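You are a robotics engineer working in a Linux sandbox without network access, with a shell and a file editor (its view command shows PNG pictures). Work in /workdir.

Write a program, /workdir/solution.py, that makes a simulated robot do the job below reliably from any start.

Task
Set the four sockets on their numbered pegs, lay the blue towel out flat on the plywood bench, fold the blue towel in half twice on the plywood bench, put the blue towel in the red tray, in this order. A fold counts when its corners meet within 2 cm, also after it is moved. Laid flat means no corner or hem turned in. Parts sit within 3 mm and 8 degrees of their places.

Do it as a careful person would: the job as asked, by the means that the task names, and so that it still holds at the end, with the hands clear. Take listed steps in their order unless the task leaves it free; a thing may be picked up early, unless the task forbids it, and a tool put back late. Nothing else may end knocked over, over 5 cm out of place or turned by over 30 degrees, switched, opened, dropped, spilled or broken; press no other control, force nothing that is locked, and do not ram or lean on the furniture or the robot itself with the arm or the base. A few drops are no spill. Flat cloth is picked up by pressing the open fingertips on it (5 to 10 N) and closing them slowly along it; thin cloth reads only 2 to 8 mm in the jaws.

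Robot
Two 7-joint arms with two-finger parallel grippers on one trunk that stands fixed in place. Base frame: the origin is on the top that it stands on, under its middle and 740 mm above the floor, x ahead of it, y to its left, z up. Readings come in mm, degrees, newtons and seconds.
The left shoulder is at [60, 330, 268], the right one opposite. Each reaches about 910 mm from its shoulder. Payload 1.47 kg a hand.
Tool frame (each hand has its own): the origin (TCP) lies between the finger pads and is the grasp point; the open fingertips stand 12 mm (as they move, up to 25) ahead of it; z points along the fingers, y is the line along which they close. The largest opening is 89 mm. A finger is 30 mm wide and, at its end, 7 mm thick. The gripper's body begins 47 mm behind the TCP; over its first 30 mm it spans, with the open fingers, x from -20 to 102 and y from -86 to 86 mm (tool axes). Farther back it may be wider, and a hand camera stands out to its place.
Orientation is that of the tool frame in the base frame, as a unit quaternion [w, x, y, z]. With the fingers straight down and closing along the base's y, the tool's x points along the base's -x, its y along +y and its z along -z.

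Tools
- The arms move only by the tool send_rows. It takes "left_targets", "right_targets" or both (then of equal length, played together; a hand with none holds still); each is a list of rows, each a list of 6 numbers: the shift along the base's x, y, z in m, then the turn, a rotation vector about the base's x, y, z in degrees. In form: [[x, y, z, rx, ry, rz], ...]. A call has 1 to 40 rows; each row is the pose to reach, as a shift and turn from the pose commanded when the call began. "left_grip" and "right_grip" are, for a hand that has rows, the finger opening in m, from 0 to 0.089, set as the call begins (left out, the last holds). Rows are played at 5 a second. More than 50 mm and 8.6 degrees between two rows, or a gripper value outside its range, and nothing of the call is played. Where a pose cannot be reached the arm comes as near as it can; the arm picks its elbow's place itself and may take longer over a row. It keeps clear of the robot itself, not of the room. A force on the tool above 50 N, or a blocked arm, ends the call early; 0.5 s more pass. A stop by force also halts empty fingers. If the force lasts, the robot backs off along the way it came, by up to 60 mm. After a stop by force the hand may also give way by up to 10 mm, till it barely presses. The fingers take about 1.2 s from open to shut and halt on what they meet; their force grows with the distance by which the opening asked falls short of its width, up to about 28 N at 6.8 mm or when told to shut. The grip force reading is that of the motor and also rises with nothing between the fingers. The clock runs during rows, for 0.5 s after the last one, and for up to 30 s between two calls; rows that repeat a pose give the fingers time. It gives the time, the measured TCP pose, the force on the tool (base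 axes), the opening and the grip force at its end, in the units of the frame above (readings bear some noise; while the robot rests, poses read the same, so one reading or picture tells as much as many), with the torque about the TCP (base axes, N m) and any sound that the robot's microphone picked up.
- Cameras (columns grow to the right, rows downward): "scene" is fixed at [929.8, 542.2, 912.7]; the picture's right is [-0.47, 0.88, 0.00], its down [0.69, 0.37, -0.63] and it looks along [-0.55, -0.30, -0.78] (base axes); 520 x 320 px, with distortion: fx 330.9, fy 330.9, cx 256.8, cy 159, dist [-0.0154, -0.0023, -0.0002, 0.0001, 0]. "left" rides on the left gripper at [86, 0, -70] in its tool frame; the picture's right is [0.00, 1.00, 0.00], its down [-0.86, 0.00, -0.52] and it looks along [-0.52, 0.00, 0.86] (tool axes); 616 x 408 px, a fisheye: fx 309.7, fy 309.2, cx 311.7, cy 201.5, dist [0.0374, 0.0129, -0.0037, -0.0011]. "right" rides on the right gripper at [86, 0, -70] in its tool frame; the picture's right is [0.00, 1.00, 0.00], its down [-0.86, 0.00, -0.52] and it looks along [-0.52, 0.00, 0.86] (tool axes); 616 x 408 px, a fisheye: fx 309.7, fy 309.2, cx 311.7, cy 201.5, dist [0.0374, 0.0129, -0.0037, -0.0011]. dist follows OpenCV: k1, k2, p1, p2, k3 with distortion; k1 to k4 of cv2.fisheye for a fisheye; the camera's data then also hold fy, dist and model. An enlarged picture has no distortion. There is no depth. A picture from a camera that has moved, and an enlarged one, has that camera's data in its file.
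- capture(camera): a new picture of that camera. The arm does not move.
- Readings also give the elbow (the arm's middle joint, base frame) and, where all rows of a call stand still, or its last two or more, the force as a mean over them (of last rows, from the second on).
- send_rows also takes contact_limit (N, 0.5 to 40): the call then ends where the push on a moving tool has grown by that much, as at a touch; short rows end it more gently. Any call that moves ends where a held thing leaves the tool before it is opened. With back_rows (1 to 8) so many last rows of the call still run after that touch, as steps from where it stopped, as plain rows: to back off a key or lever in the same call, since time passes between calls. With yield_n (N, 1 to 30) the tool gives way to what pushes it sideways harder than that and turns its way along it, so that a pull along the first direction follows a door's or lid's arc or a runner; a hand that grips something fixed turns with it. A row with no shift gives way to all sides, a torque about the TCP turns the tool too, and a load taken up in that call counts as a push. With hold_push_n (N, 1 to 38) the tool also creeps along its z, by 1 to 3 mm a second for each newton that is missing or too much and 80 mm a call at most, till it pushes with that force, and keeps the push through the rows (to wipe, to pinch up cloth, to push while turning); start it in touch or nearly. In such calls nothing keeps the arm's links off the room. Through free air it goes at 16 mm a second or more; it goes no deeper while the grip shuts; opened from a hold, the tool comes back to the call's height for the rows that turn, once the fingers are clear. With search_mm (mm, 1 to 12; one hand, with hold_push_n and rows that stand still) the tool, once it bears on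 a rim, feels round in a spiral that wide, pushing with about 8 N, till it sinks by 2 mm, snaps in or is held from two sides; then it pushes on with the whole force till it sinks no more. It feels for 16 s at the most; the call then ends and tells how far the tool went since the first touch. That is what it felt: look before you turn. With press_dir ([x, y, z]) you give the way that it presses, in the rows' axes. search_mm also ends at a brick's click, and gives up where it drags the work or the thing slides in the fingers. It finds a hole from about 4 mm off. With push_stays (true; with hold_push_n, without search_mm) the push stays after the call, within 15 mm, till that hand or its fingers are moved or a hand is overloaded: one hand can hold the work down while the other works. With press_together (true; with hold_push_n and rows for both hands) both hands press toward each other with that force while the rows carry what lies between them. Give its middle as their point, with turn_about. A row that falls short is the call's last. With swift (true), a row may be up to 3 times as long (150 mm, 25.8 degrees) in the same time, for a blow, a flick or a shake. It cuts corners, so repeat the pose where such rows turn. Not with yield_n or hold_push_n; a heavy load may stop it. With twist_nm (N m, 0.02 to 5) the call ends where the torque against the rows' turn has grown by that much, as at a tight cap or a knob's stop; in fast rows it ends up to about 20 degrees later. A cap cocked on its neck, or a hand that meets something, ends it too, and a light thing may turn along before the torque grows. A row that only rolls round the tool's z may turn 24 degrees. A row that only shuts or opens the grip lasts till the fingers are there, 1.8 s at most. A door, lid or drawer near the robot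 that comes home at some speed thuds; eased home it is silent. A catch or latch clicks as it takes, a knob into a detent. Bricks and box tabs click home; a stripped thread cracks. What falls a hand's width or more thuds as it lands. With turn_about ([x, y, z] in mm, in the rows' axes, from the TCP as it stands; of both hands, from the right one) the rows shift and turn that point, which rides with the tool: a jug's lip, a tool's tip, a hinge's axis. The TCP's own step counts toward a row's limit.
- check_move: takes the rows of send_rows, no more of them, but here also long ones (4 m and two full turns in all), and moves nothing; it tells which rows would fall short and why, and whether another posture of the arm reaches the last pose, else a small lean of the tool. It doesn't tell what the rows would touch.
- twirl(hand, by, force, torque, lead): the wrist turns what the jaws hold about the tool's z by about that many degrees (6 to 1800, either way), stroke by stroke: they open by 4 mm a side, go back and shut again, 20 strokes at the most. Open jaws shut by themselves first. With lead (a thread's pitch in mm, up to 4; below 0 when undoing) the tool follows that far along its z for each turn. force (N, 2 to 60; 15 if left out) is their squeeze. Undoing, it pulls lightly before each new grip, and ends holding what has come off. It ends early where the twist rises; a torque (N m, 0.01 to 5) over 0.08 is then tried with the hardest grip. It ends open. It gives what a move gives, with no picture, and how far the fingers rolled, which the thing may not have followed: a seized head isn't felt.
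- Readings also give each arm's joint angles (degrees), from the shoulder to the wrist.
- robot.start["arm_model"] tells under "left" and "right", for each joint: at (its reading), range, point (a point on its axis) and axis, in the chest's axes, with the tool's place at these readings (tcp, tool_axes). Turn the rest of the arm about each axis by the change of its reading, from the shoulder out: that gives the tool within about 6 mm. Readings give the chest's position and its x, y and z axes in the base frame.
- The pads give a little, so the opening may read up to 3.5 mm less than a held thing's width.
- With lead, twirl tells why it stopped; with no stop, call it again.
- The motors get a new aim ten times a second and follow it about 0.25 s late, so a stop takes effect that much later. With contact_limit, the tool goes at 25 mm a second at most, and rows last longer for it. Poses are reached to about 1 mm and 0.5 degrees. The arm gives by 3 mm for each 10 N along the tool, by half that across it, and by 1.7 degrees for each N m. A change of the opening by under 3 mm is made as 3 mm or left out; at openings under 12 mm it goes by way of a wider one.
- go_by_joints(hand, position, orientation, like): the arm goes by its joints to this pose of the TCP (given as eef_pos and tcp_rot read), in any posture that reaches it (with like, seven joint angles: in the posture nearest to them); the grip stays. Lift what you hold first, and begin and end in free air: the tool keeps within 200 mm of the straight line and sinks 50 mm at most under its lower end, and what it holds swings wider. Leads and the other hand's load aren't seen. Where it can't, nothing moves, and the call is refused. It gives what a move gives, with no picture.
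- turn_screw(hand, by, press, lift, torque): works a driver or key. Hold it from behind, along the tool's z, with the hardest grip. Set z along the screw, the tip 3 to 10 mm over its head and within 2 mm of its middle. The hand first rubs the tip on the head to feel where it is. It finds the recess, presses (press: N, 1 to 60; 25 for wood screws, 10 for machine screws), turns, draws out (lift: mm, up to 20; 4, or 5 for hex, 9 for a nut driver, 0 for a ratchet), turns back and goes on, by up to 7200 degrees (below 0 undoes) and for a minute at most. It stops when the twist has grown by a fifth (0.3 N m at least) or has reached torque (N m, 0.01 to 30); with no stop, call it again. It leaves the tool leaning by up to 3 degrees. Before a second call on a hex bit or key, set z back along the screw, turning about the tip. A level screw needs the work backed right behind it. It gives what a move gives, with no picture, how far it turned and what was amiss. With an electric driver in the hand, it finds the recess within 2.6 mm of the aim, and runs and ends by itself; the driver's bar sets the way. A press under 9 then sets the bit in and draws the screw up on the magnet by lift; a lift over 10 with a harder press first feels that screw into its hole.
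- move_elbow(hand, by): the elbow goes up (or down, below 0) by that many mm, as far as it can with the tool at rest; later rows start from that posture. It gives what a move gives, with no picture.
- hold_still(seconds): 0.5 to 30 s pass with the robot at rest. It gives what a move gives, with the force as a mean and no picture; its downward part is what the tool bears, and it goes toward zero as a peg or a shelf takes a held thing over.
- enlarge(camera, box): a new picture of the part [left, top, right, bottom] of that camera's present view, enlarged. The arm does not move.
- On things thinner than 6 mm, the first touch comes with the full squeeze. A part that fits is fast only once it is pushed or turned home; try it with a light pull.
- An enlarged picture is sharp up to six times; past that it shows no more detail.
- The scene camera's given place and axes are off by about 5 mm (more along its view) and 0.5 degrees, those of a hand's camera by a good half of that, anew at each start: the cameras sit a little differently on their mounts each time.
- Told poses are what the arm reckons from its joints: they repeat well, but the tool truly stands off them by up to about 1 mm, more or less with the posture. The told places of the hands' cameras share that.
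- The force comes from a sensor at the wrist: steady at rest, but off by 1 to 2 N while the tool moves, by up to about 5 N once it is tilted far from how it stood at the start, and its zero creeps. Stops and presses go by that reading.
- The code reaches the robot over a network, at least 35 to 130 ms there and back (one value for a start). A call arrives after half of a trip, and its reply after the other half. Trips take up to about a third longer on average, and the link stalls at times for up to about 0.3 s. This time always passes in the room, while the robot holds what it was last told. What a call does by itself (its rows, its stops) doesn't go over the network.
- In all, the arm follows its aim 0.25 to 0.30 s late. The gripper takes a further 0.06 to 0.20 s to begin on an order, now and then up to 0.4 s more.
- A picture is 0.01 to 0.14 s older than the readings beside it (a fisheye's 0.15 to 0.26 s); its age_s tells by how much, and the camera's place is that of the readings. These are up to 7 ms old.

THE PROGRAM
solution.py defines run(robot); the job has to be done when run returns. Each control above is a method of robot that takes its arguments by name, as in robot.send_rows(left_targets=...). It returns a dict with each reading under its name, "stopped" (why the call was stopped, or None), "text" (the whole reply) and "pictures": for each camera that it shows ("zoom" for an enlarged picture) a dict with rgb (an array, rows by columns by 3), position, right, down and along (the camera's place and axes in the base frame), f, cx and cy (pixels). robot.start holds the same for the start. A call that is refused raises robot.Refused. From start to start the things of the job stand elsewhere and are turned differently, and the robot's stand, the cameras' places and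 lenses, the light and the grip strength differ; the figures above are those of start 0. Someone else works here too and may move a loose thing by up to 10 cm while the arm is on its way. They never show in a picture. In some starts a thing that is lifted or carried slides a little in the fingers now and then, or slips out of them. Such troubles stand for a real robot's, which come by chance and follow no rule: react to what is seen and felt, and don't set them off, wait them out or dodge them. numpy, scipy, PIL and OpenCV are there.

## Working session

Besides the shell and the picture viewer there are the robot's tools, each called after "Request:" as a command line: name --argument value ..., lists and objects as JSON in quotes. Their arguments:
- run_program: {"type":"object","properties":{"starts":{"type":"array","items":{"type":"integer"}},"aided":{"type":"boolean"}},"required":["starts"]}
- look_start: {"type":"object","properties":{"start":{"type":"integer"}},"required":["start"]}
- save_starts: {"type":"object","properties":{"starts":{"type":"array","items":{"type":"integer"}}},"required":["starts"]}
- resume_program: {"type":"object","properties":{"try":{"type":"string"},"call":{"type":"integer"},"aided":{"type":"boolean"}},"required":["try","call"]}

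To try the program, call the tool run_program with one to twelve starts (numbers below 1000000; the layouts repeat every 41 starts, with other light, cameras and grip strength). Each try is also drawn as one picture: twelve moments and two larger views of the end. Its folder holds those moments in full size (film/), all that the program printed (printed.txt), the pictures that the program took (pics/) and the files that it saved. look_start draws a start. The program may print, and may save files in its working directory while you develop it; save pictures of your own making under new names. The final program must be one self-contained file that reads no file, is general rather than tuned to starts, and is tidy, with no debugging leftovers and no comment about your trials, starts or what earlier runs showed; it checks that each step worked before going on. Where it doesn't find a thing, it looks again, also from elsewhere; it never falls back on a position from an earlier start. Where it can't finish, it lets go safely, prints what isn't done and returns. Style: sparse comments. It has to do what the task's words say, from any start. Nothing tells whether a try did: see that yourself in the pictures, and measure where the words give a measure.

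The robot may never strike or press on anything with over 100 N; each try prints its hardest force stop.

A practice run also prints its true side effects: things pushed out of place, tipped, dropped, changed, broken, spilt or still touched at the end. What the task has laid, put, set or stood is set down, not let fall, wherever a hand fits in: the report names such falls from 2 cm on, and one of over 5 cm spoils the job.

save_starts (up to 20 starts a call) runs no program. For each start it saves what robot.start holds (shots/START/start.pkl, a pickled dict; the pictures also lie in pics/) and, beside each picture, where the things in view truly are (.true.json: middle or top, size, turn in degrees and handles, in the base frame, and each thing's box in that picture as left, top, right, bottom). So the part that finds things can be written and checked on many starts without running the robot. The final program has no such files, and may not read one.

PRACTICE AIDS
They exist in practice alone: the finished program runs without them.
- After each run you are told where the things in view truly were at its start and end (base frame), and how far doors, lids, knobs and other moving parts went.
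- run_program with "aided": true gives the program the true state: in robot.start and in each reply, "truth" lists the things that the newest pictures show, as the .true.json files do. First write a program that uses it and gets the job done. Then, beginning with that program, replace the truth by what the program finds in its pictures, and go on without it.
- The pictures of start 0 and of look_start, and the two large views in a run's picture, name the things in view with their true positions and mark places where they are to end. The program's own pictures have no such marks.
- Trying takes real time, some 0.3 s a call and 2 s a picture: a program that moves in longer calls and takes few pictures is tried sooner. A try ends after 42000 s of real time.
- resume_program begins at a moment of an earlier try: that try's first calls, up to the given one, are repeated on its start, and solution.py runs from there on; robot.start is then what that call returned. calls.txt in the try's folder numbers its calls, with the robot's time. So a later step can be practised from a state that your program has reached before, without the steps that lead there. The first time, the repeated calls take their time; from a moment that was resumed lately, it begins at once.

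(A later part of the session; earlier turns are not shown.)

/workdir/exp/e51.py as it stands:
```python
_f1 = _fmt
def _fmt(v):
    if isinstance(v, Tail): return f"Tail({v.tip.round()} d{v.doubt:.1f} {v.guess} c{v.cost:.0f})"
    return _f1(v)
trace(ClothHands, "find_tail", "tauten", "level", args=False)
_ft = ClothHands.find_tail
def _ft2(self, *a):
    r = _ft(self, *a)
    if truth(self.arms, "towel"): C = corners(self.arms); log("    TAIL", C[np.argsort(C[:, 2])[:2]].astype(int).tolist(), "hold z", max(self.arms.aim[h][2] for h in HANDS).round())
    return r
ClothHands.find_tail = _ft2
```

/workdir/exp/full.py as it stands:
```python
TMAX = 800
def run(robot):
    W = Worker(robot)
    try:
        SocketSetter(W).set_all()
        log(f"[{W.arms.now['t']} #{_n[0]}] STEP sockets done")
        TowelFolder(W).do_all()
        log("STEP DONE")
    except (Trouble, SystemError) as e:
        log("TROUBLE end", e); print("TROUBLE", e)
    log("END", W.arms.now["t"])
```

```bash
cd /workdir; cat src/cloth.py; cat tmp/off2.py; cat tmp/off.py; cat sum.py
```

```text
LONG, SHORT = 450.0, 292.0
TRAY = np.array([310.0, 240.0])


class Tip:
    """A corner of an outline, from the stretch of outline round it."""

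    def __init__(self, line, index):
        self.xy = line[index]
        self.ways = [line.take(index + sense * np.arange(240), 0, mode="wrap") for sense in (1, -1)]
        arms = [way[4:31] for way in self.ways]
        self.sides = [unit(arm[-8:].mean(0) - arm[:8].mean(0)) for arm in arms]
        self.inward = unit(self.sides[0] + self.sides[1])
        self.angle = (heading(self.sides[1]) - heading(self.sides[0])) % 360
        self.flaw = abs(self.angle - 90) / 4 + max(
            np.abs((arm - self.xy) @ across(side)).max() for arm, side in zip(arms, self.sides))


class Hem:
    """One side of a square corner, as far as it is seen to run straight."""

    def __init__(self, tip, side):
        self.tip, self.way = tip, tip.ways[side]
        k = 25
        while k < 228 and unit(self.way[k + 10] - self.way[k]) @ unit(self.way[k] - tip.xy) > 0.87:
            k += 1
        self.along, self.free = unit(self.way[k] - tip.xy), dist(self.way[k + 3], tip.xy)
        self.inside = across(self.along) * (1 - 2 * side)

    def place(self, along, inside):
        return self.tip.xy + along * self.along + inside * self.inside

    def shadow(self, picture):
        """How plainly a dark line runs on where the hem leaves the outline, as it does over a lower layer."""
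        along, inside = np.meshgrid(self.free + np.arange(6, 90, 1.5), np.arange(-13, 14), indexing="ij")
        points = np.dstack([self.place(along[..., None], inside[..., None]), np.full(along.shape, 3)])
        light = ndimage.gaussian_filter(np.log(picture.sample(points, picture.light.sum(2)) + 1), (3, 1.3))
        cloth = ndimage.minimum_filter(picture.sample(points, clothy(picture).astype(np.uint8)), 5)
        dip = np.clip((light[:, :-14] + light[:, 14:]) / 2 - light[:, 7:-7], -0.06, 0.06)
        return (dip * cloth[:, :-14] * cloth[:, 14:]).mean(0).max()

    def spot(self, along):
        """Just inside the hem, this far from the corner."""
        return self.way[np.argmin(abs((self.way[:int(self.free / 2) + 8] - self.tip.xy) @ self.along - along))] + 16 * self.inside


class Sheet:
    """The towel's outline as seen from above, counter-clockwise in steps of 2 mm."""

    def __init__(self, bench, pictures, near, z=2.0, half=480, step=2.0):
        grid = Grid(near, half, step)
        points = grid.points(z)
        blue, best = np.zeros(grid.shape, np.float32), np.zeros(grid.shape)
        for picture in pictures:
            cloth = clothy(picture)
            clear = (cloth | woody(picture) | dyed(picture, 0)).astype(np.uint8)
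            clear = cv2.morphologyEx(clear, cv2.MORPH_CLOSE, np.ones((7, 7)))
            clear[:235 if picture.model == "fisheye" else None] = 1
            weight = (picture.sample(points, clear.astype(np.float32)) > 0.99) / np.linalg.norm(points - picture.pos, axis=2)
            blue = np.where(weight > best, picture.sample(points, cloth.astype(np.float32)), blue)
            best = np.maximum(best, weight)
        mask = (blue > 0.5) & ~bench.lookup(bench.wall, points)
        mask = cv2.morphologyEx(mask.astype(np.uint8), cv2.MORPH_CLOSE, np.ones((3, 3)))
        contours = cv2.findContours(mask, cv2.RETR_EXTERNAL, cv2.CHAIN_APPROX_NONE)[0]
        contours = [c for c in contours if cv2.contourArea(c) * step ** 2 > 1200 and bench.lookup(bench.top, grid.xy(c)).any()]
        if not contours:
            raise Trouble("the towel is not in sight")
        contour = max(contours, key=cv2.contourArea)[::-1, 0]
        self.grid, self.unseen = grid, ndimage.binary_dilation(best == 0, np.ones((5, 5)), border_value=1)
        self.hidden = grid.xy(contour[self.unseen[contour[:, 1], contour[:, 0]]])
        line = ndimage.gaussian_filter1d(grid.xy(contour), 1.0, axis=0, mode="wrap")
        line = np.r_[line, line[:1]]
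        run = np.r_[0, np.cumsum(np.linalg.norm(np.diff(line, axis=0), axis=1))]
        self.line = np.column_stack([np.interp(np.arange(0, run[-1], 2), run, v) for v in line.T])
        self.polygon = self.line.astype(np.float32)
        self.area = cv2.contourArea(self.polygon)
        box = cv2.boxPoints(cv2.minAreaRect(self.polygon)).astype(float)
        self.box = box if dist(box[0], box[1]) > dist(box[1], box[2]) else np.roll(box, 1, 0)
        self.middle, self.axis = box.mean(0), unit(self.box[1] - self.box[0])

        a, b = (np.roll(self.line, k, 0) - self.line for k in (-14, 14))
        angles = (np.arctan2(b[:, 1], b[:, 0]) - np.arctan2(a[:, 1], a[:, 0])) % (2 * math.pi)
        sharp = (angles == ndimage.minimum_filter1d(angles, 21, mode="wrap")) & (angles < 2.45)
        self.tips = [Tip(self.line, i) for i in np.flatnonzero(sharp)]

    def depth(self, xy):
        """How far inside the outline a point lies."""
        return cv2.pointPolygonTest(self.polygon, (float(xy[0]), float(xy[1])), True)

    def nearest(self, xy):
        return self.line[np.argmin(np.linalg.norm(self.line - xy, axis=1))]

    def tip_near(self, xy, within):
        tip = min(self.tips, key=lambda t: dist(t.xy, xy), default=None)
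        if tip is None or dist(tip.xy, xy) > within:
            raise Trouble("the towel does not lie as expected")
        return tip

    def slide(self, seen, *places):
        """By how much the outline round these places lies elsewhere in a later view."""
        near = (spatial.distance.cdist(self.line, places).min(1) < 70) & ~seen.grid.lookup(seen.unseen, self.line)
        if near.sum() < 10:
            raise Trouble("the towel does not lie as expected")
        points, tree = self.line[near], spatial.cKDTree(seen.line)
        shift = np.zeros(2)
        for _ in range(40):
            gaps, nearest = tree.query(points + shift)
            shift += np.average(seen.line[nearest] - points - shift, 0, 1 / (8 + gaps))
        if np.median(gaps) > 4 or np.linalg.norm(shift) > 30:
            raise Trouble("the towel does not lie as expected")
        return shift

    def hems(self, flaw, free):
        """Those that run from sound, plainly seen corners."""
        tips = [tip for tip in self.tips if tip.flaw < flaw and all(dist(tip.xy, xy) > 10 for xy in self.hidden)]
        return [hem for hem in (Hem(tip, side) for tip in tips for side in (0, 1)) if hem.free > free]

    def covered(self, hem, picture):
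        """Whether another hem crosses over this one."""
        return any(dist(h.place(h.free, 0), hem.place(hem.free, 0)) < 30 and h.shadow(picture) > max(0.012, hem.shadow(picture))
                   for h in self.hems(25, 25))

    def corners(self):
        """The points of the outline that reach farthest into the corners of its box."""
        ways = [unit(unit(c - self.box[i - 1]) + unit(c - self.box[i - 3])) for i, c in enumerate(self.box)]
        return np.array([self.line[np.argmax(self.line @ way)] for way in ways])

    def frame(self, length, width):
        """The corners of the rectangle of this size that fits best, minding stray corners little."""
        seen, weights = self.corners() @ [1, 1j], np.ones(4)
        ideal = (np.array([-1, 1, 1, -1]) * length + 1j * np.array([-1, -1, 1, 1]) * width) / 2
        for _ in range(20):
            shape = ideal - np.average(ideal, weights=weights)
            turn = (weights * seen * shape.conj()).sum()
            fit = np.average(seen, weights=weights) + shape * turn / abs(turn)
            weights = 1 / (abs(fit - seen) + 4)
        return np.column_stack([fit.real, fit.imag])

    def misfit(self, length, width):
        """By how much the outline departs from a rectangle of this size."""
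        frame = self.frame(length, width)
        local = (self.line - frame.mean(0)) @ np.array([unit(frame[1] - frame[0]), unit(frame[3] - frame[0])]).T
        rim = (abs(local) - [length / 2, width / 2]).max(1)
        return float(max(np.linalg.norm(frame - self.corners(), axis=1).max(), abs(rim).max()))

    def faults(self):
        """For each corner of the open towel, how far it is from lying flat: up to 1 passes."""
        corners = self.corners()
        short = [LONG - 8, SHORT - 6] * 2 - np.linalg.norm(np.roll(corners, -1, 0) - corners, axis=1)
        rim = np.abs([cv2.pointPolygonTest(np.float32(corners), xy.tolist(), True) for xy in self.line])
        gaps = spatial.distance.cdist(corners, self.line)
        flaws = np.array([Tip(self.line, i).flaw for i in gaps.argmin(1)])
        dents = [rim[gaps.argmin(0) == k].max(initial=0) for k in range(4)]
        return np.max([np.maximum(short, np.roll(short, 1)), dents, 1.2 * flaws], 0) / 13 + flaws / 100


class Sight:
    """The line of sight to a hanging corner, and the slopes of its two edges."""

    def __init__(self, picture, mask, tip):
        self.eye, self.ray = picture.pos, unit(tip - picture.pos)
        self.right = at(unit(across(self.ray)), 0)
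        self.up = np.cross(self.ray, self.right)
        angles = np.radians(np.arange(-80, 81, 2))
        ring = tip + 22 * (np.outer(np.sin(angles), self.right) + np.outer(np.cos(angles), self.up))
        covered = angles[picture.sample(ring[None], mask)[0] > 0]
        self.slopes = covered[[0, -1]] if len(covered) else np.zeros(2)

    def short(self, tip):
        """Seen edge on, a corner ends too soon."""
        return (self.eye - tip) @ self.up

    def misfit(self, tip):
        short = self.short(tip)
        return [(self.eye - tip) @ self.right / (2 + max(0, short) / 3), short / (9 if short > 0 else 1.5)]


def low_points(picture, near):
    """The lowest points of the towel that hangs near this place, seen from a little below."""
    blue = cv2.GaussianBlur(picture.tint @ np.float32([-1, 1]), (0, 0), 1)
    dark = -np.log((cv2.GaussianBlur(picture.light[..., 0], (0, 0), 0.7) + 3) / 100)
    likely = (blue + 0.4 * dark > 0.65) & (blue > 0.6)
    likely[240:, abs(np.arange(picture.w) - picture.c[0]) > 95] = False
    core = ndimage.binary_opening(likely & (blue > 0.8), np.ones((3, 3)))
    mask = ndimage.binary_dilation(core, iterations=60, mask=likely).astype(np.uint8)
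    upright = Grid((0, picture.pos[2] + 135), (180, 130), 1).points()
    points = at(near, 0) + upright[..., :1] * at(across(unit(picture.pos[:2] - near)), 0) + upright[..., 1:2] * UP
    labels = ndimage.label(picture.sample(points, mask))[0]
    body = labels == 1 + np.argmax(np.bincount(labels.ravel(), minlength=2)[1:])
    if body.sum() < 500 or body[0].any():
        return []
    bottom = np.where(body.any(0), body.argmax(0), 999)
    lows, count = ndimage.label((bottom == ndimage.minimum_filter1d(bottom, 31)) & (bottom < bottom.min() + 35))
    columns = [int(np.median(np.flatnonzero(lows == k + 1))) for k in range(count)]
    return [Sight(picture, mask, points[bottom[u], u]) for u in sorted(columns, key=lambda u: bottom[u])[:3]]


class Tail:
    """The square corner that best explains some sights: its tip, a point just inside it and the heading of its plane."""

    def __init__(self, views, near):
        def fit(sights):
            def misfit(tip):
                return np.r_[np.ravel([s.misfit(tip) for s in sights]), (tip[:2] - near[:2]) / 80]

            return optimize.least_squares(misfit, near, loss="soft_l1"), sights

        found, sights = min(map(fit, itertools.product(*views)), key=lambda f: f[0].cost + f[0].x[2] / 15)
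        self.tip, self.doubt = found.x, found.cost
        tilts = range(-40, 41, 8)
        guesses = np.array(list(itertools.product(range(0, 180, 5), tilts, tilts, (29, 37, 45))))
        turns, half = Rotation.from_euler("ZXY", guesses[:, :3], degrees=True), np.radians(guesses[:, 3])
        hems = np.array([turns.apply(np.c_[side * np.sin(half), 0 * half, np.cos(half)]) for side in (1, -1)])
        cost = (((guesses[:, 1:] - [0, 0, 45]) / [15, 15, 8]) ** 2).sum(1)
        for s in sights:
            slopes = np.sort(np.arctan2(hems @ s.right, hems @ s.up), axis=0).T
            errors = slopes - (s.slopes if s.short(self.tip) < 6 else slopes.mean(1, keepdims=True))
            cost += 3 * np.log1p((errors / 0.2) ** 2).sum(1)
        best = np.argmin(cost)
        self.plane, self.hold = guesses[best, 0], self.tip + 19 * unit(hems[:, best].sum(0))
        self.guess, self.cost = guesses[best], cost[best]


class Tray:
    """The rectangle that best parts red from plywood."""

    def __init__(self, pictures, near):
        grid = Grid(near, 360, 3)
        red = sum(p.sample(grid.points(24), dyed(p, 0).astype(np.float32) - woody(p)) for p in pictures)
        offsets = Grid((0, 0), 225, 3).points()[..., :2]
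        best = -math.inf
        for yaw in range(0, 180, 2):
            self.middle, self.yaw = np.zeros(2), yaw
            gap = self.gap(offsets)
            score = cv2.filter2D(red, -1, -np.sign(gap) * np.where(abs(gap) < 20, 1, 0.2 * (gap < 0)))
            if score.max() > best:
                best, found = score.max(), (grid.xy(np.unravel_index(score.argmax(), score.shape)[::-1]), yaw)
        self.middle, self.yaw = found
        self.sure = best > 1500

    def gap(self, xy):
        """How far outside the rim these points lie."""
        e = toward(self.yaw)
        return (abs((xy - self.middle) @ np.array([e, across(e)]).T) - TRAY / 2).max(-1)
from off import *
ims=[]
for k in (map(int,sys.argv[1:]) if sys.argv[1:] else range(41)):
    F=layout(k); F.plan_folds(); P=F.fold_places[0][1]; B=F.bench; H=F.hands; A=F.arms
    pk=Packet(P.far+SHORT/4*P.out+LONG/4*P.n,P.out,P.n); t=time.time()
    opts=cheapest(F.brinks(pk)); t=time.time()-t
    im=np.zeros(B.grid.shape+(3,),np.uint8); im[B.top]=(120,160,200); im[H.clear<0]=(0,0,160); im[B.wall]=(160,80,0)
    def draw(p,c):
        q=p.corner+np.array([[0,0],[146,0],[146,225],[0,225]])@p.axes; cv2.polylines(im,[(B.grid.cells(q)).astype(np.int32)],True,c,1); cv2.circle(im,tuple(B.grid.cells(p.corner).astype(int).tolist()),2,c,-1)
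    draw(pk,(255,255,255))
    if not opts: print(k,F.stand,'NONE')
    else:
        c,edge,mid,turn=opts[0]; g=pk.moved(mid,turn); draw(g,(0,255,0))
        o=cheapest([(cost+more,cost,hand,bite,*w) for cost,hand,bite in cheapest(F.bites(g,edge,P.inward),8) for more,*w in H.carryings(hand,g,bite,F.tray)])
        s=''
        if o:
            tot,cb,h,b,goal,up,down=o[0]; draw(goal,(255,255,0))
            s=f"{h[0]} n{len(o)} bite {cb:.1f} tot {tot:.1f} short {b.short:.0f} lean {np.linalg.norm(b.attitude[1]):.0f} slant {heading(g.axes@b.attitude[1]):.0f} yaw {b.attitude[0]:.0f}->{down[-1][3]:.0f} str {max(A.stretch(h,p) for p in b.way):.0f} {max(A.stretch(h,p) for p in up+down):.0f}"
        print(k,F.stand,len(opts),f"{t:.1f}s c {c:.1f} edge {edge.round()} turn {turn:.0f} way {dist(mid,pk.middle):.0f}",s)
    im=np.ascontiguousarray(im[::-1][60:300,60:235]); cv2.putText(im,str(k),(0,15),0,0.5,(255,255,255)); ims.append(im)
while len(ims)%9: ims.append(0*ims[0])
cv2.imwrite('m.png',np.vstack([np.hstack(ims[i:i+9]) for i in range(0,len(ims),9)]))
import sys,glob,pickle,time,json,os; sys.path.insert(0,'/workdir'); os.chdir('/workdir/tmp')
from solution import *
def things(k):
    out={}
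    for f in sorted(glob.glob(f'/workdir/shots/{k}/pics/*.true.json')):
        for t in json.load(open(f))['things']:
            if 'top' in t or t['name'] not in out: out[t['name']]=t
    return out
def layout(k):
    T=things(k); b=T['plywood bench']; c=np.array(b['top'][:2]); e=toward(b['yaw'])
    A=Arms.__new__(Arms); A.shoulder={'left':np.array([60,330,268.]),'right':np.array([60,-330,268.])}; A.now={'t':0}
    W=Worker.__new__(Worker); W.arms=A; W.eyes=None; W.bench=B=Bench()
    L,S=np.array(b['size'])/2+5
    B.corners=np.array([c+i*L*e+j*S*across(e) for i,j in ((-1,-1),(1,-1),(1,1),(-1,1))])
    xy=B.grid.points()[...,:2]-c; B.top=(abs(xy@e)<L)&(abs(xy@across(e))<S); B.wall=xy@across(e)>S-15
    B.cloth=np.zeros_like(B.top)
    B.rail=Rail(c-402*e-140*across(e),b['yaw']+90); B.sockets={k: Socket(k, at(B.rail.peg(k), 12)) for k in range(4)}
    F=TowelFolder(W); F.tray=Tray.__new__(Tray); t=T['red tray']; F.tray.middle=np.array(t['top'][:2]); F.tray.yaw=t['yaw']+90; F.hands.map_room(F.tray)
    F.stand={45:'A',90:'B',-90:'D'}[round(b['yaw'])]; F.find_edge=lambda e,i:e
    return F
if __name__=='__main__':
  ims=[]
  for k in range(41):
    F=layout(k); t=time.time(); F.plan_folds(); P=F.fold_places; B=F.bench; H=F.hands
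    print(k,F.stand,B.corners.mean(0).round(),F.tray.middle.round(),round(F.tray.yaw),len(P),round(time.time()-t,1),[(round(c,1),p.keeper[0],p.skew,p.near.round().tolist()) for c,p in P[:1]],sorted({(p.keeper[0],p.skew) for c,p in P}))
    im=np.zeros(B.grid.shape+(3,),np.uint8); im[B.top]=(120,160,200); im[H.clear<0]=(0,0,160); im[B.wall]=(160,80,0)
    for c,p in P[:1]:
        q=np.array([p.near,p.far,p.far+225*p.n,p.near+225*p.n]); cv2.polylines(im,[(B.grid.cells(q)).astype(np.int32)],True,(255,255,255),1)
    im=np.ascontiguousarray(im[::-1][60:300,60:235]); cv2.putText(im,str(k),(0,15),0,0.5,(255,255,255)); ims.append(im)
  while len(ims)%9: ims.append(0*ims[0])
  cv2.imwrite('m.png',np.vstack([np.hstack(ims[i:i+9]) for i in range(0,len(ims),9)]))
import sys,re,glob
# sum.py run-prefix : one line per run of the steps and looks
for d in sorted(sum((glob.glob(f'runs/{a}*') for a in sys.argv[1:]),[])):
    out=[]; L=open(d+'/log.txt').read().split('\n')
    for i,l in enumerate(L):
        m=re.search(r'#(\d+)\] LOOK Sheet\(area ([\d.]+).*misfit \[(\d+), (\d+), (\d+)\]',l)
        if m:
            g=re.search(r'\]\] ([\d.]+) ([\d.]+) 01.*\[(.*)\]',L[i+1]); mis=min(map(int,m.groups()[2:]))
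            gs=[int(x) for x in g.group(3).split(',')] if g else []
            out.append(f"#{m.group(1)}:{float(m.group(2)):.0f}%"+(f"/f{max(map(float,l.split('faults')[1].strip(' []').split()))}" if float(m.group(2))>85 and 'faults' in l else f"/m{mis}" if mis<30 else "")+(f"/g{[x for x in gs if x<70]}".replace(' ','') if mis<22 and any(x<70 for x in gs) else ""))
        elif 'STEP' in l:
            s=l.split('STEP ')[1]
            if not out or out[-1]!=s: out.append(s if 'sockets' not in s else 'S@'+l[1:].split('.')[0])
        elif 'TROUBLE' in l:
            s='!'+l.split('TROUBLE')[1].split(':',1)[-1].strip().replace('the towel','T')[:48]+'!'
            if not out or out[-1]!=s: out.append(s)
        elif l.startswith('END'): out.append(l)
    print(d[5:], ' '.join(out).replace('catch take_peak','M').replace('gather ','G'))
```

```bash
cd /workdir; ./t.sh exp/e30.py exp/e51.py exp/e63.py exp/full.py; python3 sum.py 119; cd tmp; time python3 off2.py
```

```text
built
119_start0 S@129 #27:28% GM unpinch #37:80% spread unpinch #40:98%/f0.4 fold #44:26%/m5/g[14,12,12,16,6,6] stow #48:23% Gcatch !no corner was caught! Gcatch !no corner was caught! Gcatch !no corner was caught! !end late! END 827.7
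119_start1 S@138 #30:25% GM unpinch #43:97%/f0.5 fold !the corners are out of reach! #47:50% GM unpinch #65:81% spread #68:91%/f6.4 spread unpinch #71:98%/f2.1 flatten #73:98%/f1.6 flatten #75:98%/f1.6 flatten #77:98%/f1.6 spread !end late! END 844.9
119_start12 S@179 #34:26% GM M unpinch #51:97%/f0.7 fold !the first fold does not lie true! #55:49% GM !T slipped! GM unpinch #82:98%/f0.6 fold !end late! END 850.4
119_start13 S@301 #36:25% GM M unpinch #50:96%/f1.0 flatten #52:98%/f0.6 fold #56:26%/m5/g[8,14,19,7,9,12] stow #60:24%/m18/g[19,15,21,15,8,9] DONE END 750.0
119_start17 S@157 #34:24% GM M unpinch #48:96%/f1.5 flatten #50:99%/f0.7 fold #54:25%/m4/g[10,9,15,9,12,8] stow #58:26%/m9/g[13,6,10,14,8,8] DONE END 602.7
119_start20 S@133 #27:27% GM unpinch #37:99%/f0.7 fold #41:25%/m3/g[5,11,15,11,10,12] stow #45:25%/m7/g[6,11,10,11,12,5] DONE END 487.4
119_start21 S@167 #34:25% GM M M unpinch #63:81% spread unpinch #66:98%/f0.9 fold #70:25%/m5/g[5,7,9,4,6,5] stow #74:25%/m8/g[11,19,24,3,14,19] DONE END 741.7
119_start26 S@112 #27:24% GM unpinch #40:91%/f4.0 spread unpinch #43:96%/f1.5 flatten #45:97%/f0.9 fold #49:25%/m6/g[12,18,12,18,7,7] stow #53:26%/m7/g[18,25,39,11,17,21] DONE END 533.3
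119_start3 S@132 #29:25% GM unpinch #42:53% GM unpinch #52:98%/f1.3 flatten #54:98%/f1.3 flatten #56:98%/f1.2 fold #60:25%/m6/g[18,15,18,13,12,13] stow #64:25%/m7/g[5,15,13,17,13,12] DONE END 734.5
119_start6 S@120 #27:24% GM M unpinch #47:97%/f1.0 flatten #49:97%/f0.6 fold #53:25%/m5/g[5,8,15,9,10,10] stow #57:25%/m5/g[12,6,7,13,4,7] DONE END 583.4
119_start7 S@164 #28:26% GM M M unpinch #49:91%/f3.4 spread #52:80% spread #55:87%/f5.9 spread #58:81% spread #61:85% GM unpinch !end late! END 818.8
119_start9 S@138 #27:24% GM M !T slipped! GM !T slipped! GM unpinch #58:94%/f2.0 flatten !T is out of reach! #59:94%/f2.0 flatten !T is out of reach! #60:94%/f1.9 flatten #62:96%/f1.1 fold #66:26%/m11/g[21,14,38,6,25,20] stow !a move was cut short: left hand out of reach, ap! Gcatch !no two corners were found! Gcatch !no corner was caught! !end late! END 1327.7
0 A 15 0.8s c 8.4 edge [569.   3.] turn 20 way 246 l n19 bite 9.1 tot 16.5 short -1 lean 50 slant 20 yaw -205->-54 str 630 606
1 A 16 0.8s c 9.0 edge [586.  20.] turn 20 way 270 l n20 bite 7.6 tot 11.7 short -1 lean 50 slant 20 yaw -25->97 str 629 603
2 D NONE
3 A 14 0.7s c 8.9 edge [533. -33.] turn 20 way 197 l n24 bite 7.7 tot 15.9 short -1 lean 50 slant 20 yaw -25->96 str 637 608
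4 A 15 1.0s c 8.4 edge [569.   3.] turn 20 way 246 l n23 bite 11.2 tot 15.8 short 7 lean 50 slant 13 yaw -212->-60 str 611 609
5 A 18 0.8s c 9.3 edge [586.  20.] turn 20 way 270 l n17 bite 9.9 tot 14.6 short -1 lean 50 slant 20 yaw -205->-58 str 629 607
6 B 25 0.8s c 6.1 edge [500.  29.] turn 115 way 111 l n29 bite 2.9 tot 11.2 short -3 lean 62 slant 55 yaw -35->133 str 576 605
7 A 15 0.9s c 8.4 edge [569.   3.] turn 20 way 246 l n19 bite 9.1 tot 13.7 short -1 lean 50 slant 20 yaw -205->-50 str 630 603
8 A 15 0.7s c 8.6 edge [551. -15.] turn 20 way 221 l n24 bite 7.4 tot 15.4 short -1 lean 50 slant 20 yaw -25->99 str 633 608
9 A 19 0.8s c 10.6 edge [586.  20.] turn 20 way 270 l n19 bite 9.2 tot 17.6 short -1 lean 50 slant 20 yaw -25->100 str 629 605
10 A 15 0.7s c 8.4 edge [569.   3.] turn 20 way 246 l n20 bite 9.1 tot 16.6 short -1 lean 50 slant 20 yaw -205->-52 str 630 605
11 A 19 1.1s c 11.8 edge [586.  20.] turn 20 way 270 l n20 bite 10.4 tot 15.0 short -1 lean 50 slant 20 yaw -25->98 str 629 606
12 A 18 0.7s c 9.9 edge [586.  20.] turn 20 way 270 l n15 bite 10.6 tot 19.4 short -1 lean 50 slant 20 yaw -205->-60 str 629 609
13 B 27 0.7s c 5.7 edge [500.  28.] turn 115 way 111 l n21 bite 2.4 tot 10.2 short -3 lean 62 slant 55 yaw -35->113 str 577 606
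14 A 16 0.8s c 9.1 edge [586.  20.] turn 20 way 270 l n21 bite 7.7 tot 16.2 short -1 lean 50 slant 20 yaw -25->101 str 629 610
15 A 17 0.7s c 8.5 edge [586.  20.] turn 20 way 270 l n16 bite 9.1 tot 13.8 short -1 lean 50 slant 20 yaw -205->-61 str 629 606
16 A 15 1.1s c 8.5 edge [569.   3.] turn 20 way 246 l n20 bite 9.1 tot 13.7 short -1 lean 50 slant 20 yaw -205->-56 str 630 609
17 B 25 0.8s c 5.7 edge [500.  28.] turn 115 way 111 l n27 bite 2.4 tot 22.2 short -3 lean 62 slant 55 yaw -35->-43 str 577 606
18 A 14 0.9s c 8.5 edge [551. -15.] turn 20 way 221 l n21 bite 9.3 tot 13.9 short -1 lean 50 slant 20 yaw -205->-54 str 633 606
19 A 17 0.9s c 8.4 edge [586.  20.] turn 20 way 270 l n14 bite 9.0 tot 13.8 short -1 lean 50 slant 20 yaw -205->-53 str 629 607
20 A 21 1.2s c 10.5 edge [586.  20.] turn 20 way 270 l n14 bite 11.1 tot 20.3 short -1 lean 50 slant 20 yaw -205->-37 str 629 609
21 B 37 1.3s c 7.1 edge [500.  28.] turn 115 way 111 l n19 bite 3.9 tot 11.8 short -3 lean 62 slant 55 yaw -35->118 str 577 606
22 A 18 0.7s c 8.8 edge [586.  20.] turn 20 way 270 l n18 bite 9.4 tot 18.0 short -1 lean 50 slant 20 yaw -205->-62 str 629 603
23 A 20 0.9s c 9.0 edge [586.  20.] turn 20 way 270 l n14 bite 9.6 tot 14.4 short -1 lean 50 slant 20 yaw -205->-43 str 629 606
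24 A 14 0.7s c 8.5 edge [551. -15.] turn 20 way 221 l n23 bite 7.3 tot 15.7 short -1 lean 50 slant 20 yaw -25->103 str 633 606
25 A 18 1.0s c 8.8 edge [586.  20.] turn 20 way 270 l n15 bite 9.4 tot 14.1 short -1 lean 50 slant 20 yaw -205->-47 str 629 608
26 A 17 1.0s c 9.3 edge [586.  20.] turn 20 way 270 l n18 bite 7.9 tot 16.7 short -1 lean 50 slant 20 yaw -25->110 str 629 606
27 A 16 0.7s c 9.9 edge [586.  20.] turn 20 way 270 l n19 bite 8.5 tot 17.3 short -1 lean 50 slant 20 yaw -25->103 str 629 604
28 A 19 1.0s c 9.7 edge [586.  20.] turn 20 way 270 l n19 bite 10.4 tot 14.8 short 7 lean 50 slant 13 yaw -32->101 str 610 605
29 A 20 0.9s c 13.0 edge [586.  20.] turn 20 way 270 l n20 bite 13.6 tot 19.5 short -1 lean 50 slant 20 yaw -205->-61 str 629 630
30 B 19 0.7s c 6.2 edge [500.  30.] turn 115 way 111 l n28 bite 2.9 tot 11.1 short -3 lean 62 slant 55 yaw -35->126 str 576 604
31 A 15 0.9s c 8.7 edge [569.   3.] turn 20 way 246 l n24 bite 7.4 tot 11.3 short -1 lean 50 slant 20 yaw -25->91 str 630 606
32 A 18 0.9s c 8.5 edge [586.  20.] turn 20 way 270 l n16 bite 9.2 tot 13.8 short -1 lean 50 slant 20 yaw -205->-56 str 629 609
33 A 16 0.9s c 9.4 edge [569.   3.] turn 20 way 246 l n26 bite 8.0 tot 11.9 short -1 lean 50 slant 20 yaw -25->90 str 630 606
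34 A 17 1.2s c 9.5 edge [586.  20.] turn 20 way 270 l n21 bite 8.1 tot 12.3 short -1 lean 50 slant 20 yaw -25->98 str 629 609
35 A 15 1.0s c 8.4 edge [569.   3.] turn 20 way 246 l n23 bite 9.1 tot 13.7 short -1 lean 50 slant 20 yaw -205->-63 str 630 609
36 A 15 0.8s c 8.4 edge [569.   3.] turn 20 way 246 l n20 bite 9.1 tot 13.8 short -1 lean 50 slant 20 yaw -205->-48 str 630 610
37 A 22 1.1s c 11.8 edge [586.  20.] turn 20 way 270 l n17 bite 12.4 tot 17.9 short -1 lean 50 slant 20 yaw -205->-48 str 629 617
38 D NONE
39 A 19 1.0s c 10.9 edge [586.  20.] turn 20 way 270 l n16 bite 11.6 tot 16.7 short -1 lean 50 slant 20 yaw -205->-42 str 629 609
40 A 20 0.9s c 9.1 edge [586.  20.] turn 20 way 270 l n19 bite 9.8 tot 14.4 short -1 lean 50 slant 20 yaw -205->-55 str 629 607
real	5m25.289s
user	5m21.600s
sys	0m0.304s
```

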